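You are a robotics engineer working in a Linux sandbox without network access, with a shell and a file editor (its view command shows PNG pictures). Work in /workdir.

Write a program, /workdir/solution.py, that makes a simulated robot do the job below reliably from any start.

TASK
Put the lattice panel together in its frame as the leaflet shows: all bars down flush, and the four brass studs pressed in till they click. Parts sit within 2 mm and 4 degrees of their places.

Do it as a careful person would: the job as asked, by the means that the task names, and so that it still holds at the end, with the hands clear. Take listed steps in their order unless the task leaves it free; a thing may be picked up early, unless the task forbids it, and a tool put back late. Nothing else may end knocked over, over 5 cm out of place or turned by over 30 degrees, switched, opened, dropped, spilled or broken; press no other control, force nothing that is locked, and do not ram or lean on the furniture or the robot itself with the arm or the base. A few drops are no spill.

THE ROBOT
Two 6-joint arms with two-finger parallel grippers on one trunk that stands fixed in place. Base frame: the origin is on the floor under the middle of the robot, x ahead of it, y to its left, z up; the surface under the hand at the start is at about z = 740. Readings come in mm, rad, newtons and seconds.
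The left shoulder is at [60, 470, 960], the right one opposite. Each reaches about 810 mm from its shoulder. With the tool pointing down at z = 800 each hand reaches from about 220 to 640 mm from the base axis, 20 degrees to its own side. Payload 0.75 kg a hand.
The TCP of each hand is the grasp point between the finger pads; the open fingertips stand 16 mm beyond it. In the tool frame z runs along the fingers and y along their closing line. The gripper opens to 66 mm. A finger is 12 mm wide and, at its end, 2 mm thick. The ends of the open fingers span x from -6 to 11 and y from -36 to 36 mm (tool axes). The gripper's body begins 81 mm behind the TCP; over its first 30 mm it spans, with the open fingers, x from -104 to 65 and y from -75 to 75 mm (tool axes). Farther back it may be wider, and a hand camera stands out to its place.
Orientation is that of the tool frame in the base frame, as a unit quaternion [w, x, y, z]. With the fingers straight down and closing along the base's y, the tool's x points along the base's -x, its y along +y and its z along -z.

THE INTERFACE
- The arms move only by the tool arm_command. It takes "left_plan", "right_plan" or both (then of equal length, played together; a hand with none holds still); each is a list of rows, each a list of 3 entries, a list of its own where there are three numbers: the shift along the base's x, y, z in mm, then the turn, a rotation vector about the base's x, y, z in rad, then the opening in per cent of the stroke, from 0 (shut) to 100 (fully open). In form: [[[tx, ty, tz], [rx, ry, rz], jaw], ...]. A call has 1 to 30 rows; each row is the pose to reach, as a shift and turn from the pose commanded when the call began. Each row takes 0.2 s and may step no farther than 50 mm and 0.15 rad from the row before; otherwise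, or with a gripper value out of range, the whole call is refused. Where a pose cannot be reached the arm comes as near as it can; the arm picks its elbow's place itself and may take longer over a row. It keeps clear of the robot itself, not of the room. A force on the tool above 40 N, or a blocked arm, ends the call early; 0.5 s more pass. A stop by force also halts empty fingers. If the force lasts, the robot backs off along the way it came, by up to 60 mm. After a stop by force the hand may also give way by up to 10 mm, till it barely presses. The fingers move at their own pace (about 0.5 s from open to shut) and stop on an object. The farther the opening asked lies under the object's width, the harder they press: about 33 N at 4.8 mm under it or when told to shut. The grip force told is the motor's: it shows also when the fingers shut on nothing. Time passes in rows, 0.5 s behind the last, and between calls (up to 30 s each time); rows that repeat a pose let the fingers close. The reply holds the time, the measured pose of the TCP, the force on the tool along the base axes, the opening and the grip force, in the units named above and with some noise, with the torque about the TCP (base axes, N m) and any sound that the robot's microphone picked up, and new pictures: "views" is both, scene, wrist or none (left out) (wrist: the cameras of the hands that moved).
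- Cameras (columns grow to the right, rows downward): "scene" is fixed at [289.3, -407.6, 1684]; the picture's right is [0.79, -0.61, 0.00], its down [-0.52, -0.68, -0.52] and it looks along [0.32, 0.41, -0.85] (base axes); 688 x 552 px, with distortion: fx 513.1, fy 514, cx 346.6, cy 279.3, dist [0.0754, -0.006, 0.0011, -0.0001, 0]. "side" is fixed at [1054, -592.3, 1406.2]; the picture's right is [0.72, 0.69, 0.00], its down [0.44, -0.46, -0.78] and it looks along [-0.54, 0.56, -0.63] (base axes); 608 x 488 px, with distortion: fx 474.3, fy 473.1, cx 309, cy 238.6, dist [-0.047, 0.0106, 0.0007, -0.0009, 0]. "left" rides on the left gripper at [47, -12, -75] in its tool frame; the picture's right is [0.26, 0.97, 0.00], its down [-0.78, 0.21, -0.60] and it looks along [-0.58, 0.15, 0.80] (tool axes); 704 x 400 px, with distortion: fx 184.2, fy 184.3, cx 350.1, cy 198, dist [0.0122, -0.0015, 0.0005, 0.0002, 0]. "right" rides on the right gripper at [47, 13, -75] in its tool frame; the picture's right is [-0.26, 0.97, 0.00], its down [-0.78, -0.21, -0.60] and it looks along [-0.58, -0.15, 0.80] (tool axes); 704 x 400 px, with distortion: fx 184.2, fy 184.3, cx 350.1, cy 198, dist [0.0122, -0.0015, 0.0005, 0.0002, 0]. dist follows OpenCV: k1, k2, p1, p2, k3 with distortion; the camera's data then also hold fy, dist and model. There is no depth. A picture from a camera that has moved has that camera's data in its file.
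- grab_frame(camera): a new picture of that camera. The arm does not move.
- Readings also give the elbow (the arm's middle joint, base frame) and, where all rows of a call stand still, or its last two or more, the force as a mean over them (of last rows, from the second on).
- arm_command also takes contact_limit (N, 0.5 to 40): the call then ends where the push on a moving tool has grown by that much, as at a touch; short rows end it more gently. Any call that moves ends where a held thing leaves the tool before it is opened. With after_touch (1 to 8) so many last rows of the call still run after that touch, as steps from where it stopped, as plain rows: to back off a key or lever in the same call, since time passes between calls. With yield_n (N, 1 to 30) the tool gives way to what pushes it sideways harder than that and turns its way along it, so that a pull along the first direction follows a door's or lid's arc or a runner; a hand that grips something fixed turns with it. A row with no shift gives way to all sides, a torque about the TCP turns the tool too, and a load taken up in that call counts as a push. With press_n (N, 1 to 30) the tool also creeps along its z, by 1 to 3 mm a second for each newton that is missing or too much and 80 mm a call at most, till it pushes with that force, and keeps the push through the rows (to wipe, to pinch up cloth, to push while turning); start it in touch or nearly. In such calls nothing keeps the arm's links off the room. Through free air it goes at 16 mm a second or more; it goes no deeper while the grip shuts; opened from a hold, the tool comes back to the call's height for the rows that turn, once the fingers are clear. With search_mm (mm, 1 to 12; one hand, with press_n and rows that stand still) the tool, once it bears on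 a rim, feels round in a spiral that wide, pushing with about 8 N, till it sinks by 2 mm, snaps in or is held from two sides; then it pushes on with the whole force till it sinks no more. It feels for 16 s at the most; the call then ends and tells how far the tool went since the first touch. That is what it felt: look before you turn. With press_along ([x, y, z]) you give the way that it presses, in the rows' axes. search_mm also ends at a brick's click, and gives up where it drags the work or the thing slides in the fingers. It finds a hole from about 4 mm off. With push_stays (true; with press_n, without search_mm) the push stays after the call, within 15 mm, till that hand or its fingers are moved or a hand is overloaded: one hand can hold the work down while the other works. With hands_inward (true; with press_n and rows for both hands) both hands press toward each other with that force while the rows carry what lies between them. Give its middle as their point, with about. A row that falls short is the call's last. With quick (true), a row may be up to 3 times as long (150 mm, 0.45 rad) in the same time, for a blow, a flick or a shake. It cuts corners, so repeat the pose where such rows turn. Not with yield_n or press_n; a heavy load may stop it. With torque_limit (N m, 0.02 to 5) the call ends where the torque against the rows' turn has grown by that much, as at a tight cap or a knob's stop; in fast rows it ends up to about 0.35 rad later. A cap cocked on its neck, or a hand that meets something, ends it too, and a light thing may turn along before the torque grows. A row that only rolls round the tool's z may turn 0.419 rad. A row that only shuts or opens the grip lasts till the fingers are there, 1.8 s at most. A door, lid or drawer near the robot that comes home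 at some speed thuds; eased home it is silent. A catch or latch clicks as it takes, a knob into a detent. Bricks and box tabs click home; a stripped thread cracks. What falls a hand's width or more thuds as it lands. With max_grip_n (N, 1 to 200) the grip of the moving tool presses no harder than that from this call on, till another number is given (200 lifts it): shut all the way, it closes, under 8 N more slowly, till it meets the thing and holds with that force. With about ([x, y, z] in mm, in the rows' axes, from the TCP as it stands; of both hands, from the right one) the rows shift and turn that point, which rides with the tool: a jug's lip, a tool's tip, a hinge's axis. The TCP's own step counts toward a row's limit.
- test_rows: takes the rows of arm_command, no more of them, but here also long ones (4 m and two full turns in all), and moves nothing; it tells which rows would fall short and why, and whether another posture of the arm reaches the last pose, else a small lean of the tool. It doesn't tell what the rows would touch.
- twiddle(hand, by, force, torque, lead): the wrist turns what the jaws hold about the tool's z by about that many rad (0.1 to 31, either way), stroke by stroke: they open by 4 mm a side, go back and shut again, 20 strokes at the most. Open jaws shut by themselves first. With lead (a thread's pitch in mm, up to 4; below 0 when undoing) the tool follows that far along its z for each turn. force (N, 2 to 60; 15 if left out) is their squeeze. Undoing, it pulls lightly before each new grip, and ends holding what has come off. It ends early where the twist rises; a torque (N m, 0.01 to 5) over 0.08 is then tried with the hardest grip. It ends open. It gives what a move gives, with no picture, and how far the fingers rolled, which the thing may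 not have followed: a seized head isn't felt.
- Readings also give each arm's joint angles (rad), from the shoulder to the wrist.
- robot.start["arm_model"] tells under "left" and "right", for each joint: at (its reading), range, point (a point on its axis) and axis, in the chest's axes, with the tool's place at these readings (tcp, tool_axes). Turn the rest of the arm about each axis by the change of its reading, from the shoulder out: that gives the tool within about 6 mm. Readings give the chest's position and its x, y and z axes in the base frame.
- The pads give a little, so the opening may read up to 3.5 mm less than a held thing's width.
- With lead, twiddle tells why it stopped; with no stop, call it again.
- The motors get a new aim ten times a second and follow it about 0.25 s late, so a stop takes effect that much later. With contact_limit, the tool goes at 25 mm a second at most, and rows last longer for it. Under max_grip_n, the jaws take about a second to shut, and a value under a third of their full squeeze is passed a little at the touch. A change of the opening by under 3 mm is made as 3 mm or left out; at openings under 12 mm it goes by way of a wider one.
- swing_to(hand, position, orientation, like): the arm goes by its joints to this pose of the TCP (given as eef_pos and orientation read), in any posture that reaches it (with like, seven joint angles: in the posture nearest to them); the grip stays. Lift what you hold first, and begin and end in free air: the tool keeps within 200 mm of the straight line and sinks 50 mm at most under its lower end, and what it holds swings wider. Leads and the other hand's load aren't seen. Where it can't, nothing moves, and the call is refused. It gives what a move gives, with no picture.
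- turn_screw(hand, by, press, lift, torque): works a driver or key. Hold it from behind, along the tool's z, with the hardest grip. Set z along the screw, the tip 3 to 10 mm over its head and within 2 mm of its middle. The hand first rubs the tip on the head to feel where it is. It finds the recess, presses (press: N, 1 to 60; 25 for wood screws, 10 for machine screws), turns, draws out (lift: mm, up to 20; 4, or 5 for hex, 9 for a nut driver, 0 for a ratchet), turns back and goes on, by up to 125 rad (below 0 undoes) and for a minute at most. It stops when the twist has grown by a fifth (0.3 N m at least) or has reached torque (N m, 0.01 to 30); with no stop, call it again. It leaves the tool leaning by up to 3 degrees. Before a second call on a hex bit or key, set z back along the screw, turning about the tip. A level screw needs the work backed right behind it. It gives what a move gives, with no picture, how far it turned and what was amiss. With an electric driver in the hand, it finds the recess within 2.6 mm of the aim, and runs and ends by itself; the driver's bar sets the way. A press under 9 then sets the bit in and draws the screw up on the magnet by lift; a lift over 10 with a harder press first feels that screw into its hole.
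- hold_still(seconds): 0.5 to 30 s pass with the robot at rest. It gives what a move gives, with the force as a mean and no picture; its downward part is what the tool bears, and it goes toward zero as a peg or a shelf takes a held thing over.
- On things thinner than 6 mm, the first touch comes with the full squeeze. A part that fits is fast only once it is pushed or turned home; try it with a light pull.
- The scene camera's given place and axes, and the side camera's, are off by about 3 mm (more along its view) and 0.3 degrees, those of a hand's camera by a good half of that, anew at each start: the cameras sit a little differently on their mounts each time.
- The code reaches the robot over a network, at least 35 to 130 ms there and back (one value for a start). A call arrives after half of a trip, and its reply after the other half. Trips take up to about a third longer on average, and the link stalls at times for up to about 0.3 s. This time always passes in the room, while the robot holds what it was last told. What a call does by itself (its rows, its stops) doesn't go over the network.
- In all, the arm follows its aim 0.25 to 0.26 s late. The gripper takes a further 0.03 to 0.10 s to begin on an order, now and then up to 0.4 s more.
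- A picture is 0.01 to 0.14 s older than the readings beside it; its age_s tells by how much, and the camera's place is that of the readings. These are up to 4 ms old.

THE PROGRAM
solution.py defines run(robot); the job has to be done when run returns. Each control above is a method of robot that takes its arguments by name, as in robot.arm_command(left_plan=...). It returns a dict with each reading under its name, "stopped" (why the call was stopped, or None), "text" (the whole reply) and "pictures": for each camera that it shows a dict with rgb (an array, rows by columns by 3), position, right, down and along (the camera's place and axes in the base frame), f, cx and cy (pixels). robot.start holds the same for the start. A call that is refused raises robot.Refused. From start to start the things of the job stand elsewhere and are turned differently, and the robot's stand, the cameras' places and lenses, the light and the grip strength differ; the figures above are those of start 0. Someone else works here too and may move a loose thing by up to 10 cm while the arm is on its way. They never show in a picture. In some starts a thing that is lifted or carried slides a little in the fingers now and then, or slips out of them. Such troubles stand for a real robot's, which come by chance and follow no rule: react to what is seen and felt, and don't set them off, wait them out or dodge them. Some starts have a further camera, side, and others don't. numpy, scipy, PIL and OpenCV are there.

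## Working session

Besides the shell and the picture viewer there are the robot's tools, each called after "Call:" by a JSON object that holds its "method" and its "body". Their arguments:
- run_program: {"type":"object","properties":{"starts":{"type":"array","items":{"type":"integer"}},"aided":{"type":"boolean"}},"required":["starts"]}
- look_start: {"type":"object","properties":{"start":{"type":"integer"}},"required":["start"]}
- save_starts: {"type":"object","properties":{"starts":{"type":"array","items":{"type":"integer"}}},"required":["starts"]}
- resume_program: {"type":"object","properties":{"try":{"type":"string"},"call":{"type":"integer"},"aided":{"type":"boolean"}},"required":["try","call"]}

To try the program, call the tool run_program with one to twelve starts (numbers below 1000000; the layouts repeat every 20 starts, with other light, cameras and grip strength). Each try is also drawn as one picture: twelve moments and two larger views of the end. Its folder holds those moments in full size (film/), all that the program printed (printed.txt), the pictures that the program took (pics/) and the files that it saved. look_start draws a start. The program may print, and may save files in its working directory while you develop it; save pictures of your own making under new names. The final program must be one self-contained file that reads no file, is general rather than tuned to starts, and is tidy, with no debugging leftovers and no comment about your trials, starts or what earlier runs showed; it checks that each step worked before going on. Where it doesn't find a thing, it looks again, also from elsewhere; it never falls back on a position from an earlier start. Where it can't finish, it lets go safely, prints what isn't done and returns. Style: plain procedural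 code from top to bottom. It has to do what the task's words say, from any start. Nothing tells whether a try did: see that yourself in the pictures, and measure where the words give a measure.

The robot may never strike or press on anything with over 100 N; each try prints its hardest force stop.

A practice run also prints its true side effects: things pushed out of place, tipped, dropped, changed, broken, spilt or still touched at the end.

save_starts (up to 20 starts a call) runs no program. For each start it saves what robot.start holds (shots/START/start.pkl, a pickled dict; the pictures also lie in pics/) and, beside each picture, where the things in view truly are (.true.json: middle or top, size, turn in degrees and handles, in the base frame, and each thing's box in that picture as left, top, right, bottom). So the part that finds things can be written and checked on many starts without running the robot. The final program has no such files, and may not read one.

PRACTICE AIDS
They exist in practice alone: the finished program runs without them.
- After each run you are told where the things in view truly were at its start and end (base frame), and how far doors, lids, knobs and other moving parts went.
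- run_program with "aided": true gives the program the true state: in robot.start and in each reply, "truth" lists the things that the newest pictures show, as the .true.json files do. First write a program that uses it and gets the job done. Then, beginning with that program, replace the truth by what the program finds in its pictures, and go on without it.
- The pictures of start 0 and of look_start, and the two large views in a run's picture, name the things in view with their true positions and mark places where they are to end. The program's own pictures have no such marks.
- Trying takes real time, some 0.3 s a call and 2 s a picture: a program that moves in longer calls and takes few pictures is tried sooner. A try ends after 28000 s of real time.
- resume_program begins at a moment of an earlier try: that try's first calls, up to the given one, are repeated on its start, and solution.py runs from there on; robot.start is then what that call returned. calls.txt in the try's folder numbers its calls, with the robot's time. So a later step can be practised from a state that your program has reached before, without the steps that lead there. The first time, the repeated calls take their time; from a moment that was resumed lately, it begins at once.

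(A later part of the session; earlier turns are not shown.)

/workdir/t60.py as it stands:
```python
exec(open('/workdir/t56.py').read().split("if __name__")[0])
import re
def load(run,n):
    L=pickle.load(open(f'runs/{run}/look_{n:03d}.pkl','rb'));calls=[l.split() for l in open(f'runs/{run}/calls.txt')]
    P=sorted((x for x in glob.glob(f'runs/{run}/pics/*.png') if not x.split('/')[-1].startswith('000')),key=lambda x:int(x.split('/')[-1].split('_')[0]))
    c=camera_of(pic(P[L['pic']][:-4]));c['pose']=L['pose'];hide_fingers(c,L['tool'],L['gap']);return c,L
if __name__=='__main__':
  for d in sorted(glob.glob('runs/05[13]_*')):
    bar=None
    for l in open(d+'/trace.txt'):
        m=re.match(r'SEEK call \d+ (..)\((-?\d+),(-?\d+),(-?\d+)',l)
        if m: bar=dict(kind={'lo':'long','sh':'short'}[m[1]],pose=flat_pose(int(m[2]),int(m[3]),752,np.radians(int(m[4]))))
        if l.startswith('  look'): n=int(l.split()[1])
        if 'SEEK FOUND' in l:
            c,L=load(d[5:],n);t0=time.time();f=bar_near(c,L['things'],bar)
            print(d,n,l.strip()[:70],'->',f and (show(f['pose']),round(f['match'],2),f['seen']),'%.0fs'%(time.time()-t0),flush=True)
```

```bash
cd /workdir && cat src/40_look.py src/55_find.py
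```

```text
# ---------------------------------------------------------------- looking

def without(things, part):
    return [thing for thing in things if thing is not part]


def of_kind(things, kind):
    return [thing for thing in things if thing["kind"] == kind]


def spread_in(axes, sizes):
    """Likely shifts along these axes and turns about them, as the columns of a matrix."""
    return (np.kron(np.eye(2), axes) * sizes)[:, np.flatnonzero(sizes)]


LYING_STUD = spread_in(np.eye(3), (3, 3, 0, 0, 0, 0.25))


def spread_of(thing):
    """The ways in which a thing may lie off its believed pose."""
    if thing["kind"] == "stud" and not upright(thing["pose"]):
        return LYING_STUD
    roll = 0 if upright(thing["pose"]) else 0.1
    sizes = {"loose": (3, 3, 3, roll, 0.02, 0.015) if perched(thing) else (3, 3, 0, 0, 0, 0.015),
             "home": (0.4, 0.4, 0, 0, 0, 0.002)}
    return spread_in(turn(UP * yaw_of(thing["pose"])), sizes.get(thing["state"], np.zeros(6)))


def look(arm, things):
    """Take a picture with the arm's camera; learn from it where the arm and the things in view are."""
    camera = camera_of(arm["robot"].grab_frame(camera=arm["hand"])["pictures"][arm["hand"]])
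    errors, doubt = arm["errors"], arm["doubt"]
    errors[18:], doubt[18:], doubt[:, 18:] = 0, 0, 0
    doubt[18:, 18:] = np.diag(ERROR_SIZES[18:] ** 2)
    tool = tool_pose(arm)
    camera["pose"] = expected = tool @ nudged(arm["mount"], errors[12:18])
    hide_fingers(camera, tool, arm["gap"])
    at_camera = carried(expected[:3, 3] - tool[:3, 3])
    effect = np.hstack([at_camera @ jacobian_of(arm, arm["joints"] + errors[:6])[1],
                        carried(expected[:3, 3] - arm["points"][1]), np.kron(np.eye(2), tool[:3, :3]), at_camera])
    prior = effect @ doubt @ effect.T
    spread = np.linalg.cholesky(prior)
    for thing in things:
        thing.update(spread=spread_of(thing), unsure=thing["state"] == "held", seen=0, match=0.0)
        if thing["unsure"]:
            thing["pose"] = tool @ thing["grip"]
    best, well_known = None, np.trace(prior[3:, 3:]) < 0.012 ** 2
    for step in [np.zeros(6)] if well_known else best_steps(camera, things, camera, spread):
        trial = dict(camera, pose=nudged(expected, step)), [dict(thing) for thing in things]
        fit(*trial, spread, (10, 7, 5, 3, 2, 2))
        best = trial if best is None or trial[0]["match"] > best[0]["match"] else best
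        if best[0]["match"] > 0.6:
            break
    camera, found = best
    if camera["match"] > 0.45:
        gain = doubt @ effect.T @ np.linalg.inv(prior)
        errors += gain @ difference(camera["pose"], expected)
        doubt += gain @ (camera["doubt"] - prior) @ gain.T
        arm["good looks"] += 1
    else:
        camera["pose"] = expected
    for thing, now in zip(things, found):
        thing.update(seen=now["seen"], match=now["match"])
        if camera["match"] > 0.45 and now["seen"] > 15 and now["match"] > 0.45:
            thing["pose"] = now["pose"]
    return camera


def support(thing):
    """How strongly the last picture spoke for a thing's pose, from 0 to 1."""
    return thing["match"] * thing["seen"] / (thing["seen"] + 20)


def refit(camera, things, thing, guesses, spread, reaches=(7, 5, 3, 2, 2)):
    """A copy of the thing, fitted to the picture from the best of the guessed poses."""
    backdrop = [dict(other, backdrop=True, spread=RIGID) for other in without(things, thing)]
    trials = [dict(thing, pose=guess, spread=spread, unsure=False) for guess in guesses]
    for trial in trials:
        fit(dict(camera), [trial] + backdrop, RIGID, reaches)
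    return max(trials, key=support)


def make_sure(camera, things, part):
    """Search round a part's believed pose if the picture did not bear that out. Tells whether it is seen."""
    if part["match"] < 0.5 or camera["match"] <= 0.45:
        spread, alone = 2.5 * spread_of(part), [dict(thing, backdrop=thing is not part) for thing in things]
        steps = best_steps(camera, alone, next(thing for thing in alone if not thing["backdrop"]), spread)
        found = refit(camera, things, part, [nudged(part["pose"], step) for step in steps], spread)
        if found["seen"] > 15 and found["match"] > max(0.5, part["match"] + 0.15):
            part.update(pose=found["pose"], seen=found["seen"], match=found["match"])
    return part["seen"] > 15 and part["match"] > 0.45


def cross_edges(camera, things, bar, pose):
    """Of the points on a bar's ends and notches at this pose: how many the picture bears out, and how many it shows."""
    trial = [dict(bar, pose=pose)] + [dict(thing, backdrop=True) for thing in without(things, bar)]
    edges = edge_points(camera, trial, 2.0)
    if len(edges["owner"]) == 0:
        return 0, 0
    pixels = edge_pixels(camera, trial, edges)[0]
    motion = edge_pixels(camera, trial, dict(edges, local=edges["local"] + X))[0] - pixels
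    crossing = np.abs((motion * edges["across"]).sum(1))
    score, exact = edge_profiles(camera, edges, pixels, 3)
    score = (score * (np.abs(exact) < 1 + crossing[:, None])).max(1)[crossing > 0.3 * np.linalg.norm(motion, axis=1)]
    return score.sum(), len(score)


def align(camera, things, bar):
    """Shift a bar along itself if its ends and notches then suit the picture clearly better. Tells whether they do."""
    def merit(pose):
        return np.dot(cross_edges(camera, things, bar, pose), (1, -0.3))

    best = max((bar["pose"] @ pose_of(X * shift) for shift in range(-100, 101, 2)), key=merit)
    if merit(best) > max(merit(bar["pose"]) + 8, 2):
        bar["pose"] = refit(camera, things, bar, [best], spread_of(bar))["pose"]
    return merit(bar["pose"]) > 0 or cross_edges(camera, things, bar, bar["pose"])[1] < 18


# ---------------------------------------------------------------- finding things

GRID = 2.0
AREA = np.dstack(np.meshgrid(np.arange(170, 900, GRID), np.arange(-600, 640, GRID)))    # the table within reach
COUNTS = {"long": len(LONG_PLACES), "short": len(SHORT_PLACES), "stud": len(HOLDER_PLACES)}
SPINE = {"long": -HEIGHT / 4, "short": HEIGHT / 4}      # the middle of the side of a bar that has no notches
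TOP_TONES = {"frame": (-0.2, 0.48), "long": (0.15, 0.7), "short": (0.55, 0.38)}
ON_TABLE = spread_in(np.eye(3), (3, 3, 0, 0, 0, 0.03))

# Where the left hand looks round from: its fingertips from the frame's middle, its heading and its lean in degrees.
VIEWS = ((-120, 110, 130, -30, 10), (-60, 100, 75, -90, 25), (-60, 220, 75, -10, 25), (-150, 330, 170, 0, 10),
         (-300, 130, 170, -20, 0))


def brass_of(camera):
    """The pixels that show brass, which is yellower than any of the woods, or a highlight on it."""
    red, green, blue = camera["image"].transpose(2, 0, 1)
    yellow = green - blue - 0.6 * (red - green).clip(0) > 0.068 * (red + green + blue + 0.3)
    highlight = (green > camera["glare"][1] * 0.93) & (cv2.dilate(yellow.astype(np.uint8), np.ones((7, 7))) > 0)
    return ((yellow | highlight) & ~camera["hidden"]).astype(np.float32)


def likeness(camera, kind, level):
    """For each point of the area: how much the picture shows the colour of this kind at that level."""
    pixels = project(camera, apply(inverse(camera["pose"]), np.dstack([AREA, np.full(AREA.shape[:2], level)])))
    if kind == "stud":
        like = sample(brass_of(camera), pixels)
    else:
        like = np.exp(-0.5 * (((tone(sample(camera["image"], pixels)) - TOP_TONES[kind]) / 0.22) ** 2).sum(2))
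    return (like * in_view(camera, pixels)).astype(np.float32)


def top_view(kind, poses):
    """The level of some parts' tops, and weights that count for these tops and against a band round them."""
    reach = int(max(np.abs(apply(pose, SHAPES[kind]["points"])[:, :2]).sum(1).max() for pose in poses) / GRID) + 7
    steps, depth = GRID * np.arange(-reach, reach + 1), 12 if kind == "stud" else 2
    far = cast(UP * (TABLE_Z + 1e4), block(steps, steps, (-1e4,)), [{"kind": kind, "pose": pose} for pose in poses])[0]
    heights = 1e4 * (1 - far).reshape(len(steps), -1).T
    top = (heights > heights.max() - depth).astype(np.float32)
    band = cv2.dilate(top, np.ones((11, 11), np.uint8)) - cv2.dilate(top, np.ones((5, 5), np.uint8))
    return TABLE_Z + heights.max() - depth / 3, top / top.sum() - 1.8 * band / band.sum()


def sightings(camera, kind, poses, count):
    """Shifts and turns on the table that bring these parts to where the picture looks most like them: (score, pose)."""
    level, weights = top_view(kind, poses)
    like, middle = likeness(camera, kind, level), (len(weights) - 1) / 2
    best, yaws = np.zeros_like(like), np.zeros_like(like)
    for yaw in np.arange(0, 180 if abs(poses[0][2, 2]) > 0.9 else 360, 2.5):
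        turned = cv2.warpAffine(weights, cv2.getRotationMatrix2D((middle, middle), -yaw, 1), weights.shape)
        score = cv2.filter2D(like, -1, turned, borderType=cv2.BORDER_CONSTANT)
        yaws[score > best], best = yaw, np.maximum(best, score)
    peaks = np.argwhere((best > 0.25) & (best == cv2.dilate(best, np.ones((9, 9), np.uint8))))
    peaks = sorted(map(tuple, peaks), key=lambda peak: -best[peak])[:count]
    return [(best[peak], flat_pose(*AREA[peak], 0, np.radians(yaws[peak]))) for peak in peaks]


def missing(things, kind):
    return COUNTS[kind] - len(of_kind(things, kind))


def find_frame(camera, things):
    """Put the frame first among the things, its y pointing away from the robot."""
    for _, place in sightings(camera, "frame", [resting("frame")], 3):
        pose = place @ resting("frame") @ flat_pose(0, 0, 0, np.pi * (place[0, 1] < 0))
        frame = refit(camera, [], {"kind": "frame", "state": "fixed"}, [pose], ON_TABLE)
        if frame["match"] > 0.45:
            things.append(frame)
            return


def holes_of(holder):
    return [holder @ pose_of(X * x) for x in HOLDER_PLACES]


def find_holder(camera, things):
    """Find the holder by the row of studs that stand in it."""
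    top = pose_of(UP * (TABLE_Z + HOLDER_HEIGHT))
    for score, place in sightings(camera, "stud", holes_of(top), 1):
        guesses = [nudged(place @ top, np.r_[shift, 0, 0, 0]) for shift in block((-7, 0, 7), (-7, 0, 7), (0,))]
        holder = refit(camera, things, {"kind": "holder", "state": "loose"}, guesses, ON_TABLE, (3, 2, 2))
        if score > 0.45 and holder["match"] > 0.45:
            things += [holder] + [{"kind": "stud", "state": "loose", "pose": hole} for hole in holes_of(holder["pose"])]


def ray_at(camera, ray, level):
    return camera["pose"][:3, 3] + ray * (level - camera["pose"][2, 3]) / ray[2]


def ground_under(things, points):
    """The level of the highest surface at each of the points."""
    eye = points.mean(0) + UP * 1e5
    return eye[2] + cast(eye, points - eye, things)[0] * (points[:, 2] - eye[2])


def come_to_rest(camera, things, kind, pose):
    """The pose of a bar that the camera sees as this level one, once it has tipped on the things as far as it can."""
    over_ground = pose[2, 3] - apply(pose, outline_points(kind))[:, 2].min()
    ends = axis_points({"kind": kind, "pose": pose}, -4)[[0, -1]]
    shares, slopes = np.linspace(-1, 1, 100), np.arange(-40, 41)
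    for _ in range(2):
        middles = (ground_under(things, np.linspace(*ends, len(shares))) - np.outer(slopes, shares)).max(1)
        levels = middles.min() + over_ground + slopes[middles.argmin()] * shares[[0, -1]]
        ends = np.array([ray_at(camera, end - camera["pose"][:3, 3], level) for end, level in zip(ends, levels)])
    way = (ends[1] - ends[0]) / length(ends[1] - ends[0])
    return pose_of(ends.mean(0), turn(np.cross(pose[:3, 0], way)) @ pose[:3, :3])


def slanted(slot, half, heights, shift=0.0):
    """A bar over its slot with its two ends (at -half and at half) at these heights, shifted along itself."""
    return slot @ pose_of([shift, 0, np.mean(heights)], turn(Y * np.arcsin((heights[0] - heights[1]) / (2 * half))))


def ways_in(slot, kind):
    """The poses of a bar in this slot, with either end down in its pocket or caught on top of it."""
    return [slanted(slot, HALF_LENGTH[kind], heights) for heights in product((0, HEIGHT / 2), repeat=2)]


def same_bar(camera, bar, other):
    """Whether the camera sees much of a bar where it sees the other."""
    eye = camera["pose"][:3, 3]
    return np.mean(cast(eye, axis_points(bar) - eye, [other])[1] == 0) > 0.3


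def find_bars(camera, things, kind):
    """Add the bars that are not known yet: upright on the table, unless another way to lie suits clearly better."""
    camera = dict(camera, hidden=camera["hidden"].copy())
    for bar in of_kind(things, kind):
        hide(camera, apply(bar["pose"], outline_points(kind)), 0)
    guesses = []
    for roll, rise in product((0, 90, 180), (0, HEIGHT / 2, HEIGHT)):
        level = raised(resting(kind, roll), rise)
        for _, place in sightings(camera, kind, [level], 8 if rise else 14):
            rest = come_to_rest(camera, things, kind, place @ level)
            guesses += [rest] * bool(abs(rest[2, 3] - level[2, 3]) < 8)
            for slot in slots_of(things[0]["pose"], kind) if roll == rise == 0 else []:
                if length(difference(place, slot)[:2]) < 12 and abs(place[:3, 0] @ slot[:3, 1]) < 0.06:
                    guesses += ways_in(slot, kind)
    bars = [refit(camera, things, {"kind": kind, "state": "loose"}, [guess], ON_TABLE, (3, 2, 2)) for guess in guesses]
    for bar in sorted(bars, key=lambda bar: -support(bar) - 0.05 * upright(bar["pose"]) + 0.03 * perched(bar)):
        if missing(things, kind) and bar["match"] > 0.55 and bar["seen"] > 25:
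            if not any(same_bar(camera, bar, other) for other in of_kind(things, kind)):
                things.append(bar)


def find_all(camera, things):
    """Add whatever the picture shows of the frame, the holder and the bars that are not known yet."""
    if not things:
        find_frame(camera, things)
    if things and not of_kind(things, "holder"):
        find_holder(camera, things)
    for kind in ("short", "long"):
        if things and missing(things, kind):
            find_bars(camera, things, kind)


def off_ray(camera, ray, pose):
    """How far the head of a stud at this pose is from a ray of the camera."""
    return length(np.cross(apply(pose, UP * HEAD_HEIGHT / 2) - camera["pose"][:3, 3], ray)) / length(ray)


def across_ray(camera, ray):
    """Two steps across the ray that each move it by a millimetre near the table."""
    return np.linalg.svd(ray[None])[2][1:] * ray[2] / (TABLE_Z + 15 - camera["pose"][2, 3])


def stray_brass(camera, things):
    """Rays to the brass patches of a stud's size that no known stud accounts for, the fullest first."""
    lens, found = np.vstack([np.c_[np.diag(camera["focal"]), camera["centre"]], UP]), []
    patches = cv2.morphologyEx(brass_of(camera).astype(np.uint8), cv2.MORPH_OPEN, np.ones((3, 3)))
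    for outline in cv2.findContours(patches, cv2.RETR_EXTERNAL, cv2.CHAIN_APPROX_NONE)[0]:
        rays = cv2.undistortPoints(outline.astype(float), lens, np.array(camera["dist"]))
        rays = cv2.convertPointsToHomogeneous(rays)[:, 0]
        rays = rays @ camera["pose"][:3, :3].T / np.linalg.norm(rays, axis=1)[:, None]
        ray = (rays.min(0) + rays.max(0)) / 2
        spot = ray_at(camera, ray, TABLE_Z + 15)[:2]
        narrow, wide = sorted(cv2.minAreaRect((rays @ np.linalg.pinv(across_ray(camera, ray))).astype(np.float32))[1])
        known = any(off_ray(camera, ray, stud["pose"]) < 14 for stud in of_kind(things, "stud"))
        in_reach = ray[2] < 0 and np.all((spot > AREA[0, 0]) & (spot < AREA[-1, -1]))
        if in_reach and 7 < narrow and wide < 45 and not known:
            found.append((-narrow, tuple(ray)))
    return [np.array(ray) for _, ray in sorted(found)]


def stud_guesses(camera, things, ray):
    """The ways a stud may rest along the ray: lying or standing on the table or on a thing, or hanging by its head."""
    rests = [flat_pose(0, 0, 0, yaw) @ resting("stud", roll)
             for roll in (STUD_TILT, 90) for yaw in np.radians(range(0, 360, 20))]
    rests += [resting("stud", 0), resting("stud", 180)]
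    guesses = []
    for rise, rest in [*product((0, HOLDER_HEIGHT, HEIGHT), rests), (HEIGHT, pose_of(UP * TABLE_Z))]:
        middle = apply(raised(rest, rise), UP * HEAD_HEIGHT / 4)
        spot = ray_at(camera, ray, middle[2])
        if np.any(np.abs(ground_under(things, spot + block((-7, 0, 7), (-7, 0, 7), (0,))) - TABLE_Z - rise) < 2):
            guesses.append(pose_of(spot - middle) @ raised(rest, rise))
    return guesses


def brass_cover(camera, things, stud, shading=0.0):
    """How well the outline of a stud, which is not among the things, agrees with the brass pixels round it: 0 to 1.

    Up to shading is added where its upturned faces are the bright ones.
    """
    eye, steps = camera["pose"][:3, 3], np.arange(-24, 25)
    ray = apply(stud["pose"], UP * HEAD_HEIGHT / 4) - eye
    rays = ray + block(steps, steps, (0,))[:, :2] @ np.linalg.svd(ray[None])[2][1:]
    pixels = project(camera, rays @ camera["pose"][:3, :3])
    _, met, normals = cast(eye, rays, [stud] + things)
    both = np.array([met == 0, sample(brass_of(camera), pixels[None])[0]]) * in_view(camera, pixels)
    cover = both.min(0).sum() / max(both.max(0).sum(), 1)
    if shading and both[0].sum() > 20:
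        brightness = tone(sample(camera["image"], pixels[None])[0])[:, 0]
        moments = np.cov(brightness, normals[:, 2].clip(0) ** 2, aweights=both[0])
        cover += shading * moments[0, 1] / np.sqrt(moments[0, 0] * moments[1, 1] + 1e-6)
    return cover


def stud_near(views, things, spot, believed=()):
    """The unknown stud that the last of these close pictures shows near the spot, or None.

    Its outline must cover the brass pixels. The earlier pictures help to tell which way up it is.
    """
    camera, best = views[-1], (0, None)
    rays = sorted(stray_brass(camera, things), key=lambda ray: off_ray(camera, ray, pose_of(spot)))
    if not rays or off_ray(camera, rays[0], pose_of(spot)) > 45:
        return None
    holes = slots_of(things[0]["pose"], "stud")
    holes += [hole for holder in of_kind(things, "holder") for hole in holes_of(holder["pose"])]
    cells = [pose_of(cell * [1, 1, 0]) @ resting("stud", 180) for cell in apply(things[0]["pose"], CELL_PLACES)]
    standing = spread_in(np.eye(3), (1, 1, 2, 0, 0, 0))
    guesses = [(0.12, raised(hole, PROUD / 2), standing) for hole in holes if off_ray(camera, rays[0], hole) < 8]
    guesses += [(0.15, cell, RIGID) for cell in cells if off_ray(camera, rays[0], cell) < 20]
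    guesses += [(0.03, pose, LYING_STUD) for pose in believed]
    guesses += [(0, pose, LYING_STUD) for pose in stud_guesses(camera, things, rays[0])]
    for favour, guess, spread in guesses:
        stud = refit(camera, things, {"kind": "stud", "state": "loose", "views": views}, [guess], spread, (5, 3, 2, 2))
        if favour + brass_cover(camera, things, stud) > 0.62:
            score = favour + np.mean([brass_cover(view, things, stud, 0.25) for view in views]) + 0.1 * stud["match"]
            best = (score, stud) if score > best[0] else best
    return best[1]


def evidence(camera, things):
    """How well the things explain the picture: the edge points that it bears out count for them, the rest against."""
    camera = dict(camera)
    fit(camera, [dict(thing, spread=RIGID) for thing in things], RIGID, (2,))
    return (camera["match"] - 0.4) * camera["seen"]


def intrudes(things, bar):
    """Whether the back of a bar would run through one of the things."""
    return clearance(axis_points(bar, -HEIGHT) + bar["pose"][:3, 2] * SPINE[bar["kind"]], things) < 2


def bar_near(camera, things, bar):
    """The unknown bar that a close picture shows round this one's place, however it is rolled and tilted, or None."""
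    backdrop, bars = [dict(thing, backdrop=True) for thing in things], []
    for aside, rise, yaw, roll in product(range(-70, 71, 35), (14, 28), (0, np.pi), np.radians(range(0, 181, 30))):
        place = flat_pose(*bar["pose"][:2, 3], TABLE_Z + rise, yaw_of(bar["pose"]) + yaw) @ pose_of(Y * aside)
        trial = {"kind": bar["kind"], "state": "loose", "pose": place @ pose_of([0, 0, 0], turn(X * roll))}
        spread = spread_in(place[:3, :3], (22, 14, 6, 0.12, 0.06, 0.1))
        for step in best_steps(camera, [trial] + backdrop, trial, spread):
            bars.append(refit(camera, things, trial, [nudged(trial["pose"], step)], spread, (10, 7, 5, 3, 2, 2)))
    best = (evidence(camera, things) + 40, None)
    for found in bars:
        if support(found) > 0.55 and not intrudes(things, found):
            best = max(best, (evidence(camera, things + [found]), found), key=lambda choice: choice[0])
    found = best[1]
    if found and not perched(found):
        roll = 90 * round(np.arccos(found["pose"][2, 2].clip(-1, 1)) / (np.pi / 2))
        found["pose"] = flat_pose(*found["pose"][:2, 3], 0, yaw_of(found["pose"])) @ resting(bar["kind"], roll)
    return found if found and align(camera, things, found) else None


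def looks_at(arms, things, place, distance):
    """Look at a place from up to three sides, at first across its x. Yields one picture after the other."""
    middle, views, tried = np.r_[place[:2, 3], TABLE_Z + HEIGHT], [], []
    for arm, swing, lean in product(arms, np.radians(range(0, 360, 20)), np.radians((15, 30, 45))):
        view = hand_pose(middle, yaw_of(place) + swing, lean) @ pose_of([-20, 0, -distance])
        views.append((strain(arm, view, things, STROKE) + 8 * np.cos(swing) ** 2 + lean_cost(lean - 0.2), arm, view))
    for cost, arm, view in sorted(views, key=lambda view: view[0]):
        if len(tried) < 3 and cost < np.inf and all(length(difference(view, other)[3:]) > 0.6 for other in tried):
            tried.append(view)
            if make_way(arms, things, arm) and travel(arm, things, view, STROKE):
                yield look(arm, things)


def seek(arms, things, bar):
    """If a bar is missing, look round the place where it was lost till it is found."""
    for camera in looks_at(arms, things, bar["pose"], 125) if missing(things, bar["kind"]) else []:
        found = bar_near(camera, things, bar)
        if found:
            things.append(found)
            return


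def viewpoints(arm, things):
    """Poses of the tool from which its camera overlooks the frame and the table on its own side."""
    side = np.sign(arm["points"][1][1])
    middle = things[0]["pose"][:3, 3] if things else np.r_[AREA.mean((0, 1)), TABLE_Z]
    return [hand_pose(middle + [x, side * y, z], side * np.radians(heading), np.radians(lean))
            for x, y, z, heading, lean in VIEWS]


def displaced(camera, things, thing):
    """Whether the picture shows bare table along the top of a loose bar."""
    if thing["kind"] not in SPINE or thing["state"] != "loose":
        return False
    eye, up = camera["pose"][:3, 3], thing["pose"][:3, 2]
    points = axis_points(thing) + up * [1, 1, 0] * SPINE[thing["kind"]] + UP * (WIDTH / 2 + 3 * abs(up[2]))
    pixels = project(camera, apply(inverse(camera["pose"]), points))
    rgb = sample(camera["image"], pixels[None])[0]
    brightness, redness = tone(rgb).T
    bare = (np.abs(brightness) < 0.35) & (redness < 0.15) & np.all(rgb < camera["glare"], axis=1)
    return np.sum(bare & (cast(eye, points - eye, things)[1] >= 0) & in_view(camera, pixels)) > 6


def search(arms, things, camera):
    """Add the things that the picture shows; where it hints at a stud, look there closely."""
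    find_all(camera, things)
    for hint in stray_brass(camera, things)[:3] if of_kind(things, "holder") else []:
        spot = ray_at(camera, hint, TABLE_Z + 15)
        if missing(things, "stud"):
            views = list(islice(looks_at(arms, things, flat_pose(*spot, np.pi / 2), 65), 2))
            stud = views and stud_near(views, things, spot)
            things += [stud] if stud else []


def hide_arm(camera, arm):
    """Mark what an arm and its hand hide from a fixed camera."""
    tool = tool_pose(arm)
    places = forward(arm, arm["joints"] + arm["errors"][:6])[2] + arm["errors"][6:9]
    for link, radius in ((places[[1, 2]], 65), (places[[2, 4]], 55), ([places[4], apply(tool, -80 * UP)], 50)):
        hide(camera, np.vstack([end + radius * lathe([(0.5, -0.9), (1, 0), (0.5, 0.9)], 8) for end in link]), 3)
    hide(camera, apply(tool, hand_points(arm["gap"])), 3)


def survey(arms, things):
    """Check the things in the fixed camera's picture, and find those that are not known."""
    make_way(arms, things)
    camera = camera_of(arms[0]["robot"].grab_frame(camera="scene")["pictures"]["scene"])
    for arm in arms:
        hide_arm(camera, arm)
    things[:] = [thing for thing in things if not displaced(camera, things, thing)]
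    search(arms, things, camera)


def look_round(arms, things):
    """Look with the hands' cameras, while things are missing or an arm has not yet learnt its errors."""
    for arm in arms:
        for view in viewpoints(arm, things):
            wanted = arm["good looks"] < 3 or any(missing(things, kind) for kind in COUNTS)
            if wanted and make_way(arms, things, arm) and travel(arm, things, view, STROKE / 2):
                search(arms, things, look(arm, things))
```

```bash
cd /workdir && cat src/60_bars.py src/80_main.py
```

```text
# ---------------------------------------------------------------- taking and setting down

def comes_free(arm):
    """Draw the hand up a little. Tells whether it came; if what it holds is stuck, it goes back and pulls no more."""
    start = tool_pose(arm)
    stuck = move(arm, raised(start, 23), speed=12) and tool_pose(arm)[2, 3] < start[2, 3] + 8
    if stuck:
        move(arm, start, speed=12, force=TOUCH)
    return not stuck


def lift(arm):
    """Raise the hand to the carrying height. Tells whether it came free."""
    free = comes_free(arm)
    if free:
        move(arm, raised(tool_pose(arm), HOVER - 23), speed=20)
    return free


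def holding(arm, part):
    """Whether the fingers stand as far apart as the part is wide."""
    return abs(arm["gap"] - part["hold"]["width"] + 0.9) < 2.5


def forget(things, part):
    things[:] = without(things, part)


def let_go(arm, part, pose):
    """Open the hand a little and draw it up; out of the notches of a bar that was turned, it first draws back."""
    grip(arm, part["hold"]["width"] + 7)
    if not upright(pose):
        move(arm, tool_pose(arm) @ pose_of(-15 * UP), speed=4, force=TOUCH)
    part.update(state="loose", pose=pose, views=[])
    lift(arm)


def sight(arm, things, part):
    """Look at the part from over it. Tells whether it is found; if not, it is forgotten."""
    believed, camera = part["pose"], look(arm, things)
    if part["kind"] != "stud":
        found = make_sure(camera, things, part) and align(camera, things, part)
    elif part.get("views"):
        found = stud_near(part["views"][-2:] + [camera], without(things, part), believed[:3, 3], [part["pose"]])
        part.update(found or {})
    else:
        found = make_sure(camera, things, part)
    if not found:
        forget(things, part)
    return bool(found)


def hover(arm, things, part, hold):
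    """Bring the hand over the part, and again if that lies elsewhere than believed. Tells whether the hand is ready."""
    others = without(things, part)
    for _ in range(3):
        believed = part["pose"]
        over = raised(believed @ hold["take"], HOVER)
        if not (travel(arm, things, over, hold["opening"]) and sight(arm, things, part)):
            return False
        change = difference(part["pose"], believed)
        if length(change[:3]) < 7 and length(change[3:]) < 0.3:
            return True
        if strain(arm, part["pose"] @ hold["take"], others, hold["opening"]) > 6:
            return False
    return False


def take(arm, things, part, hold):
    """Pick the part up. Tells whether it is now in the hand."""
    if not hover(arm, things, part, hold):
        return False
    place, goal = part["pose"], part["pose"] @ hold["take"]
    above = raised(goal @ pose_of(-8 * UP), 16)
    move(arm, above, speed=25)
    lined_up = settle(arm, above, place, (3, 1.2, 3))
    if lined_up and move(arm, goal, speed=15) and settle(arm, goal, place, (1.2, 1.0, 1.2)):
        grip(arm, 0)
        part.update(hold=hold, grip=inverse(tool_pose(arm)) @ goal @ inverse(hold["pose"]))
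        if holding(arm, part):
            part["state"] = "held"
        else:
            grip(arm, hold["opening"])
    if not lift(arm) and part["state"] == "held":
        let_go(arm, part, place)
    return part["state"] == "held" and holding(arm, part)


def squared(pose, hold):
    """A thing's pose in the tool's axes, once the pads have centred it and turned it flat to themselves."""
    across, pads = pose[:3, :3] @ hold["across"], apply(pose, hold["pads"]) * [1, 0, 1]
    spin = np.cross(across, [0, np.sign(across[1]), 0])
    axes = turn(spin * np.arcsin(length(spin)) / (length(spin) + 1e-12)) @ pose[:3, :3]
    return pose_of(pads - axes @ hold["pads"], axes)


def check_grip(arm, things, part):
    """See how the held part sits in the fingers: it may have slid, and turned between the pads, a stud more freely."""
    camera, others = look(arm, things), without(things, part)
    tool, is_stud = tool_pose(arm), part["kind"] == "stud"
    believed = tool @ squared(part["grip"], part["hold"])
    pads, play = apply(believed, part["hold"]["pads"]), 0.05 if is_stud else 0.035
    aside = np.cross(pads - camera["pose"][:3, 3], tool[:3, 1])
    spread = carried(believed[:3, 3] - pads) @ spread_in(tool[:3, :3], (1.0, 0.3, 1.0, 0.003, 0.6 * play, 0.003))
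    best = (0.5 if is_stud else 0.3, believed)
    for slide, angle in product((-3, 0, 3), play * np.arange(-6, 7)):
        guess = pose_of(slide * aside / length(aside)) @ turned_about(believed, pads, tool[:3, 1] * angle)
        found = refit(camera, things, part, [guess], spread, (2, 2, 2) if is_stud else (4, 3, 2))
        slid = length(apply(found["pose"], part["hold"]["pads"]) - pads)
        turned = length(difference(found["pose"], believed)[3:]) / play
        score = brass_cover(camera, others, found) + 0.1 * found["match"] if is_stud else support(found)
        score -= 0.002 * slid ** 2 + 0.0013 * turned ** 2
        best = (score, found["pose"]) if score > best[0] else best
    part.update(pose=best[1], grip=inverse(tool) @ best[1])


def carry(arm, things, part, place):
    """Bring the held part over the place and see how it sits in the fingers. Tells whether it is there, still held."""
    in_hand = inverse(part["grip"])
    if not (travel(arm, things, raised(place, HOVER) @ in_hand) and holding(arm, part)):
        return False
    move(arm, raised(place, 38) @ in_hand, speed=16)
    check_grip(arm, things, part)
    return holding(arm, part)


def put_down(arm, things, part, place):
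    """Set the held part on the table. One that is not upright may tip on, and has to be found again."""
    in_hand = inverse(part["grip"])
    move(arm, raised(place, 12) @ in_hand, speed=20)
    settle(arm, raised(place, 12) @ in_hand, place, (4, 4, 3), HALF_LENGTH[part["kind"]])
    if not (move(arm, raised(place, -1) @ in_hand, speed=6, force=TOUCH) and holding(arm, part)):
        return False
    let_go(arm, part, place)
    if not upright(place):
        forget(things, part)
    return True


# ---------------------------------------------------------------- the bars

# Heights in a dip: of the leading end at first and once it is in, and of the trailing end meanwhile.
DIPS = {"long": (19, 2, 25), "short": (25, 6, 42)}


def end_offsets(bar, slot):
    """How far aside of its seat and how high over it the two ends of a bar are."""
    return apply(inverse(slot) @ bar["pose"], np.array([-X, X]) * HALF_LENGTH[bar["kind"]])[:, 1:].T


def rocked(arm, tool, pivot, angle):
    """The tool turned by the wrist alone, so that a point in its axes stays where it is."""
    wrist, pivot = apply(tool, [-UP * arm["forearm"], pivot])
    return turned_about(tool, wrist, (pivot - wrist) * angle / length(pivot - wrist))


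def dip(arm, bar, slot, sway):
    """Wiggle one end of the bar into its pocket, slide it against the pocket's back and wiggle the other end in.

    A long bar goes in with the end far from the fingers first; a short one with the near end, so that
    the crossings guide the rest of it one after the other.
    """
    half, far = HALF_LENGTH[bar["kind"]], 1 if bar["hold"]["pads"][0] + 20 * bar["hold"]["pose"][0, 0] < 0 else -1
    end, (first, low, high) = far if bar["kind"] == "long" else -far, DIPS[bar["kind"]]
    leading, trailing = apply(bar["grip"], np.array([X, -X]) * end * half)
    stairs = list(zip(np.linspace(16, 7, 8), sway * np.array([0, 1, -1, 1, -1, 1, -1, 0])))
    push = 2.5 * end * slot[:3, 0]

    def goal(heights, shift):
        return slanted(slot, half, heights[::-end], end * shift) @ inverse(bar["grip"])

    move(arm, goal((first, high + 3), -4), speed=12)
    settle(arm, goal((first, high + 3), -4), slot, (1.5, 1.2, 2.5), half)
    way = [rocked(arm, goal((height, high), -4), trailing, angle) for height, angle in stairs]
    move(arm, *way, goal((low, high), -4), speed=2.4, force=TOUCH)
    move(arm, goal((low, high), 0), speed=2, force=push)
    shift = np.clip(end * (inverse(slot) @ tool_pose(arm) @ bar["grip"])[0, 3], -2, 2)
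    way = [rocked(arm, goal((low + 1, height), shift), leading, angle) for height, angle in stairs]
    move(arm, *way, goal((1, 2), shift), speed=2.4, force=push)
    move(arm, goal((0, 0), shift), speed=2, force=TOUCH)


def seat_bar(arm, things, bar, slot):
    """Lower the held bar into its slot. Tells whether both ends have entered; if not, the bar is lifted clear again."""
    for sway in (0.018, -0.024, 0.028):
        dip(arm, bar, slot, sway)
        check_grip(arm, things, bar)
        asides, heights = end_offsets(bar, slot)
        entered = np.all((heights < 8) | (heights < HEIGHT / 2 - 0.7) & (np.abs(asides) < CHAMFER))
        if holding(arm, bar) and entered or not comes_free(arm):
            return True
        if not holding(arm, bar) or length(difference(bar["grip"], inverse(bar["hold"]["pose"]))[3:]) > 0.1:
            break
    return False


def inspect(arms, things, bar, slot):
    """Look from the side at a bar in or on its slot: the heights of its ends; None if no hand sees it there."""
    spread = spread_in(slot[:3, :3], (0.5, 0.3, 2, 0, 0.015, 0.002))
    for arm in sorted(arms, key=lambda arm: length(difference(tool_pose(arm), slot)[:3])):
        heading = -np.sign(arm["points"][1][1]) * np.radians(50)
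        view = hand_pose(slot[:3, 3] + turn(UP * heading) @ [-80, 0, 105], heading, np.radians(35))
        if make_way(arms, things, arm) and travel(arm, things, view):
            found = refit(look(arm, things), things, bar, ways_in(slot, bar["kind"]), spread)
            if found["match"] > 0.62:
                bar["pose"] = found["pose"]
                return end_offsets(bar, slot)[1]
    return None


# ---------------------------------------------------------------- the job

def steps_of(things):
    """The slots to fill, in order: (kind, slot).

    A second round over each kind of bar sees that they are all still flush. The studs go first to the holes
    that are far from them.
    """
    longs, shorts, holes = (slots_of(things[0]["pose"], kind) for kind in ("long", "short", "stud"))
    for stud in of_kind(things, "stud")[-1:]:
        holes.sort(key=lambda hole: -length(hole[:3, 3] - stud["pose"][:3, 3] * [0, 1, 1]))
    rounds = (("long", longs + longs[-2::-1]), ("short", shorts + shorts[-2::-1]), ("stud", holes))
    return [(kind, slot) for kind, slots in rounds for slot in slots]


def lower_into(arm, things, part, place, last):
    """Set the held part down at the place and let go. Tells whether it got there."""
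    if not carry(arm, things, part, place):
        return False
    if part["kind"] == "stud" and upright(place):
        seated, rest = seat_stud(arm, things, part, place), raised(place, PROUD)
    elif last:
        seated, rest = seat_bar(arm, things, part, place), place
    else:
        return put_down(arm, things, part, place)
    if seated:
        let_go(arm, part, rest)
    return seated


def set_aside(arm, things, part, origin):
    """Free the hand of a part that could not be placed: at a relay or where it came from, else laid on the table."""
    kind, others = part["kind"], without(things, part)

    def cost(place):
        return strain(arm, raised(place, RELEASE) @ inverse(part["grip"]), others, part["hold"]["width"] + 7)

    for spots in (relay_places(things, part) + [origin], table_places(things, part, min(TUMBLES[kind]))):
        places = [min((way for _, way in turned_ways(kind, spot)), key=cost) for spot in spots]
        for place in sorted(places, key=cost)[:2]:
            if cost(place) < np.inf and holding(arm, part) and lower_into(arm, things, part, place, False):
                return
    if holding(arm, part):
        points, drop = apply(tool_pose(arm) @ part["grip"], outline_points(kind)), 0
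        while points[:, 2].min() - drop >= TABLE_Z and clearance(points - UP * drop, others) >= 1:
            drop += 1
        move(arm, raised(tool_pose(arm), -drop), speed=8, force=TOUCH)
    let_go(arm, part, tool_pose(arm) @ part["grip"])
    forget(things, part)


def in_the_way(things, part):
    """Whether a part is a bar that lies on the frame, against it or on others."""
    return perched(part) or part["kind"] != "stud" and clearance(axis_points(part), things[:1]) < HEIGHT


def bring(arms, things, kind, slot):
    """Take a loose part one carry nearer to the slot; one that is in the way goes first. A lost bar is sought."""
    parts = [part for part in of_kind(things, kind) if part["state"] == "loose"]
    parts = [part for part in parts if in_the_way(things, part)] or parts
    plans = [plan_carry(arms, things, part, slot) + (part,) for part in parts]
    _, arm, hold, place, last, part = min(plans + [(1e3, None, None, None, None, None)], key=lambda plan: plan[0])
    strays = [part for part in parts if part.get("views")]
    if arm is None and strays:
        roll_free(arms, things, strays[0])
    elif arm is None:
        look_round(arms, things)
    elif make_way(arms, things, arm):
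        origin = part["pose"]
        if not (take(arm, things, part, hold) and lower_into(arm, things, part, place, last)):
            hold["cost"] += 1.5
            if part["state"] == "held":
                set_aside(arm, things, part, origin)
                survey(arms, things)
            elif in_the_way(things, part):
                forget(things, part)
        if kind != "stud" and not any(thing is part for thing in things):
            seek(arms, things, part)


def finish(arms, things, kind, slot):
    """If a part lies in the slot, see that it is home there. Tells whether it is."""
    for part in of_kind(things, kind):
        offset = inverse(slot) @ part["pose"]
        if length(offset[:2, 3]) < 5 and offset[2, 2] > 0.95 and (kind == "stud" or abs(offset[0, 0]) > 0.99):
            part["state"] = "loose"
            if (finish_stud if kind == "stud" else finish_bar)(arms, things, part, slot):
                part.update(state="home", pose=slot)
            return part["state"] == "home"
    return False


def fill(arms, things, kind, slot):
    """Bring a part of this kind home in the slot, carry by carry. Tells whether that was done."""
    for _ in range(14):
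        if finish(arms, things, kind, slot):
            return True
        survey(arms, things)
        bring(arms, things, kind, slot)
    return finish(arms, things, kind, slot)


def run(robot):
    """Find the parts, fill the slots one after the other and fold the arms away."""
    arms, things = [arm_of(robot, hand) for hand in HANDS], []
    for arm in arms:
        take_control(arm)
    survey(arms, things)
    look_round(arms, things)
    done = bool(things) and all(fill(arms, things, kind, slot) for kind, slot in steps_of(things))
    make_way(arms, things)
    if done:
        print("Done: all bars are flush and the four studs have clicked.")
    else:
        home = [thing["kind"] for thing in things if thing["state"] == "home"]
        left = [COUNTS[kind] - home.count(kind) for kind in ("long", "short", "stud")]
        print("Not done: {} long bars, {} short bars and {} studs are not home.".format(*left))
```

```bash
cd /workdir && cat dev.py mk.sh exp22.py; cat t63.py; cat ed.py
```

```text
import glob,pickle,json,sys,time
for _f in sorted(glob.glob('/workdir/src/[0-8]*.py')): exec(compile(open(_f).read(),_f,'exec'))
np.set_printoptions(linewidth=200,suppress=True,precision=2)
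def truth_things(L):
    out=[]
    for t in L:
        k={'long teak bar':'long','short ash bar':'short','brass stud':'stud','lattice frame':'frame'}.get(t['name'])
        if k:
            c=list(t['centre']); 
            if k=='stud': pass
            out.append(dict(kind=k,pose=flat_pose(*c,np.radians(t['yaw']))))
    return out
def overlay(camera,things,sc=2,gap=3.0):
    im=np.clip(camera['image']*140,0,255)[:,:,::-1].astype(np.uint8).copy()
    im[camera['hidden']]//=2; im[camera['hidden'],0]+=40
    im=cv2.resize(im,None,fx=sc,fy=sc,interpolation=cv2.INTER_CUBIC)
    e=edge_points(camera,things,gap)
    if len(e['owner']):
        px=edge_pixels(camera,things,e)[0]; s,x=edge_profiles(camera,e,px,2)
        ok=((s>.3)&(np.abs(x)<1)).any(1)
        for p,o in zip(px,ok):
            cv2.circle(im,tuple((((p+.5)*sc-.5)*8).round().astype(int).tolist()),6,(0,255,0) if o else (255,0,255),-1,cv2.LINE_AA,3)
    return im
def all_truth(s):
    th={}
    for f in glob.glob(f'/workdir/shots/{s}/pics/*.true.json'):
        for t in json.load(open(f))['things']: th[(t['name'],tuple(t['centre']))]=t
    th[('lattice frame',(572.,40.,752.))]=dict(name='lattice frame',centre=[572,40,752],yaw=-90)
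    return truth_things([th[k] for k in sorted(th)])
def plots(panels,path,cols=2,W=800,H=300):
    C=[(200,0,0),(0,0,220),(0,150,0),(0,0,0),(200,0,200),(0,160,200)];ims=[]
    for title,series in panels:
        im=np.full((H,W,3),255,np.uint8)
        series=[(np.arange(len(s)),np.asarray(s)) if not isinstance(s,tuple) else (np.asarray(s[0]),np.asarray(s[1])) for s in series]
        X=np.concatenate([s[0] for s in series]);Y=np.concatenate([s[1] for s in series])
        fx=lambda x:50+(x-X.min())/(np.ptp(X)+1e-9)*(W-60); fy=lambda y:H-20-(y-Y.min())/(np.ptp(Y)+1e-9)*(H-40)
        for y in np.linspace(Y.min(),Y.max(),5): cv2.line(im,(50,int(fy(y))),(W,int(fy(y))),(220,)*3);cv2.putText(im,'%.1f'%y,(0,int(fy(y))),0,.4,(0,0,0))
        for x in np.linspace(X.min(),X.max(),5): cv2.putText(im,'%.1f'%x,(int(fx(x))-25,H-4),0,.4,(0,0,0))
        for (x,y),c in zip(series,C*5):
            P=np.c_[fx(x),fy(y)].round().astype(np.int32);cv2.polylines(im,[P],False,c,1,cv2.LINE_AA)
            for p in P:cv2.circle(im,tuple(p.tolist()),2,c,-1)
        cv2.putText(im,title,(60,14),0,.5,(0,0,0));ims.append(im)
    while len(ims)%cols:ims.append(ims[0]*0)
    cv2.imwrite(path,np.vstack([np.hstack(ims[i:i+cols]) for i in range(0,len(ims),cols)]))
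#!/bin/sh
cat /workdir/src/[0-8]*.py /workdir/devtail.py /workdir/$1 > /workdir/solution.py && python3 -m pyflakes /workdir/solution.py 2>/dev/null | head; python3 -c "import ast;ast.parse(open('/workdir/solution.py').read())"
RESUME=None
def wrap(name,pre=None,post=None):
    f=globals()[name]
    def g(*a,**k):
        if pre: pre(*a,**k)
        r=f(*a,**k)
        if post: post(r,*a,**k)
        return r
    globals()[name]=g
G={}
def angles(T):
    h=np.arctan2(-T[0,1],T[1,1]);z=turn(-UP*h)@T[:3,2];return 'head %.0f lean %.0f roll %.0f'%tuple(np.degrees([h,np.arcsin(z[0]),np.arcsin(T[2,1])]))
def save_state(arms,things,*a):
    n=arms[0]['robot'].n
    A=[{k:v for k,v in a.items() if k not in('robot','reply')} for a in arms]
    _pickle.dump((A,plain(things),n),open('state_%03d.pkl'%n,'wb'))
def pre_take(arm,things,part,hold):
    tr('TAKE call',arm['robot'].n,'t %.0f'%arm['robot'].t,part['kind'],part['pose'][:3,3],arm['hand'],'k=%d L=%.0f w=%.0f'%(round(hold['pads'][0]/42),np.degrees(np.arccos(-hold['pose'][2,2].clip(-1,1))),hold['width']),angles(part['pose']@hold['take']),'strain %.1f'%strain(arm,part['pose']@hold['take'],[t for t in things if t is not part],hold['opening']));FOCUS.update(part=part,place=part['pose'])
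wrap('take',pre_take,lambda r,arm,things,part,hold:tr('  took',r,arm['gap']))
def pre_lower(arm,things,part,place,last):
    tr('  TO',place[:2,3],'roll %.0f'%np.degrees(np.arccos(place[2,2].clip(-1,1))),angles(place@part['hold']['pose']),last,'strain %.1f'%strain(arm,raised(place,RELEASE)@inverse(part['grip']),[t for t in things if t is not part],part['hold']['width']+7));FOCUS.update(part=part,place=place)
wrap('lower_into',pre_lower,lambda r,arm,*a:tr('  lowered',r,'call',arm['robot'].n) if r else tr('  LOWER FAILED call',arm['robot'].n,arm['gap']))
def names(things): return ' '.join('%s(%.0f,%.0f,%.0f%s)'%(t['kind'][:2],*t['pose'][:2,3],np.degrees(yaw_of(t['pose'])),'' if t['pose'][2,2]>.9999 and (t['pose'][2,3]<753 or t['kind'] in('stud','holder')) else ' Z%.0f PITCH %.0f ROLL %.0f m%.2f'%(t['pose'][2,3],np.degrees(np.arcsin(t['pose'][2,0])),np.degrees(np.arctan2(t['pose'][2,1],t['pose'][2,2])),t.get('match',0))) for t in things)
def pre_survey(arms,things): G['arms']=arms;FOCUS.clear();save_state(arms,things);G['before']=list(things);G['n']=arms[0]['robot'].n
def post_survey(r,arms,things):
    new=[t for t in things if not any(t is u for u in G['before'])];old=[t for t in G['before'] if not any(t is u for u in things)];miss=[missing(things,k) for k in COUNTS]
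    tr('SURVEY call' if new or old or any(miss) else '  survey',G['n'],'-',arms[0]['robot'].n,'missing',miss,'gone',names(old),'new',names(new))
wrap('survey',pre_survey,post_survey)
wrap('look_round',lambda arms,things:tr('LOOK ROUND',arms[0]['robot'].n),lambda r,arms,things:tr('  missing',[missing(things,k) for k in COUNTS]))
def post_stud(s,camera,things,spot,*a):
    tr('FOUND STUD',s['pose'][:3,3],'tilt %.0f yaw %.0f m %.2f/%d'%(np.degrees(np.arccos(s['pose'][2,2].clip(-1,1))),np.degrees(yaw_of(s['pose'])),s['match'],s['seen'])) if s else tr('NO STUD at',spot)
wrap('stud_near',None,post_stud)
wrap('seek',lambda arms,things,bar:(tr('SEEK call',arms[0]['robot'].n,names([bar])),FOCUS.clear()),lambda r,arms,things,bar:tr('  SEEK left missing',missing(things,bar['kind'])))
wrap('bar_near',None,lambda r,*a:tr('  SEEK FOUND',r and names([r]),r and 'z %.1f m%.2f/%d'%(r['pose'][2,3],r['match'],r['seen'])))
_align=align
def align(camera,things,bar):
    p=bar['pose'];r=_align(camera,things,bar);e=cross_edges(camera,things,bar,bar['pose']);d=(inverse(p)@bar['pose'])[0,3]
    tr('  ALIGN' if abs(d)>.1 or not r else '  align',r,'shift %.0f cross %.0f/%d'%(d,*e));return r
wrap('comes_free',None,lambda r,arm:None if r else tr('  STUCK'))
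wrap('set_aside',lambda *a:tr('SET ASIDE'))
def pre_finish(arms,things,part,slot): save_state(arms,things);FOCUS.update(part=part,place=slot);tr('  finish call',arms[0]['robot'].n,slot[:2,3])
for f in ('finish_bar','finish_stud'): wrap(f,pre_finish,lambda r,*a:tr('  home' if r else '  NOT HOME'))
wrap('inspect',None,lambda r,*a:tr('  heights',r))
wrap('press',lambda arm,goal,f,**k:tr('  PRESS',arm['hand'],apply(goal,UP*TIP)))
wrap('forget',lambda things,part:tr('  FORGET',names([part])))
wrap('travel',None,lambda r,*a,**k:None if r else tr('  TRAVEL FAILED'))
wrap('dip',lambda arm,bar,slot,sway:tr('  DIP AGAIN',sway) if abs(sway)>.02 else None)
GAPS=[]
wrap('take_reading',None,lambda r,arm,reply:GAPS.append((getattr(arm['robot'],'n',0),arm['hand'],arm['gap'],reply.get('t'))))
_run=run
def run(robot):
    robot=Rec(robot)
    try:
        if not RESUME: return _run(robot)
        arms,things,robot.n=_pickle.load(open('/workdir/runs/%s/state_%03d.pkl'%RESUME,'rb'));G['arms']=arms
        for a in arms: a['robot']=robot;a.setdefault('clicks',0)
        for kind,slot in steps_of(things):
            if not any(t['state']=='home' and length(t['pose'][:3,3]-slot[:3,3])<5 for t in things) and not fill(arms,things,kind,slot): tr('GAVE UP');break
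        make_way(arms,things)
    finally: save_all();_pickle.dump(GAPS,open('gaps.pkl','wb'));tr('END call',robot.n,'t %.0f'%robot.t,'cpu %.0f'%_time.process_time())
exec(open('/workdir/t60.py').read().split("\nif __name__")[0])
def load(run,n):
    L=pickle.load(open(f'runs/{run}/look_{n:03d}.pkl','rb'));B=pickle.loads(L['before'])['arm'];want=(B['read']@B['mount'])[:3,3]
    P=sorted(glob.glob(f'runs/{run}/pics/*_{L["hand"]}.json'),key=lambda x:int(x.split('/')[-1].split('_')[0]))
    P=sorted(P,key=lambda x:length(np.array(json.load(open(x))['position'])-want))[0]
    c=camera_of(pic(P[:-5]));c['pose']=L['pose'];hide_fingers(c,L['tool'],L['gap']);return c,L
def crop(c,spot,th=None,r=45,sc=3,brass=False):
    px=project(c,apply(inverse(c['pose']),np.array(spot,float))).round().astype(int)
    im=np.clip(c['image']*140,0,255)[:,:,::-1].astype(np.uint8).copy()
    if brass: im[brass_of(c)>0]=(255,0,255)
    im=cv2.copyMakeBorder(im,200,200,200,200,cv2.BORDER_CONSTANT);px=px.clip(-150,[850,550])+200
    return cv2.resize(im[px[1]-r:px[1]+r,px[0]-r:px[0]+r],None,fx=sc,fy=sc,interpolation=cv2.INTER_CUBIC)
if __name__=='__main__':
    rows=[]
    for n in (515,519,524,529,532,534,540,542,555,561,655,659,663,671,824,872):
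        c,L=load('059_start190',n);im=crop(c,(580,0,775),r=75,sc=2);cv2.putText(im,str(n),(3,15),0,.5,(0,0,255));rows.append(im)
    cv2.imwrite('v.png',np.vstack([np.hstack(rows[i:i+4]) for i in range(0,16,4)]))
def sub(f,a,b):
    f='/workdir/'+f;s=open(f).read();assert s.count(a)==1,(f,a,s.count(a));open(f,'w').write(s.replace(a,b))
def cut(f,a,b,new):
    f='/workdir/'+f;s=open(f).read();i=s.index(a);j=s.index(b,i) if b else len(s);open(f,'w').write(s[:i]+new+s[j:])
```

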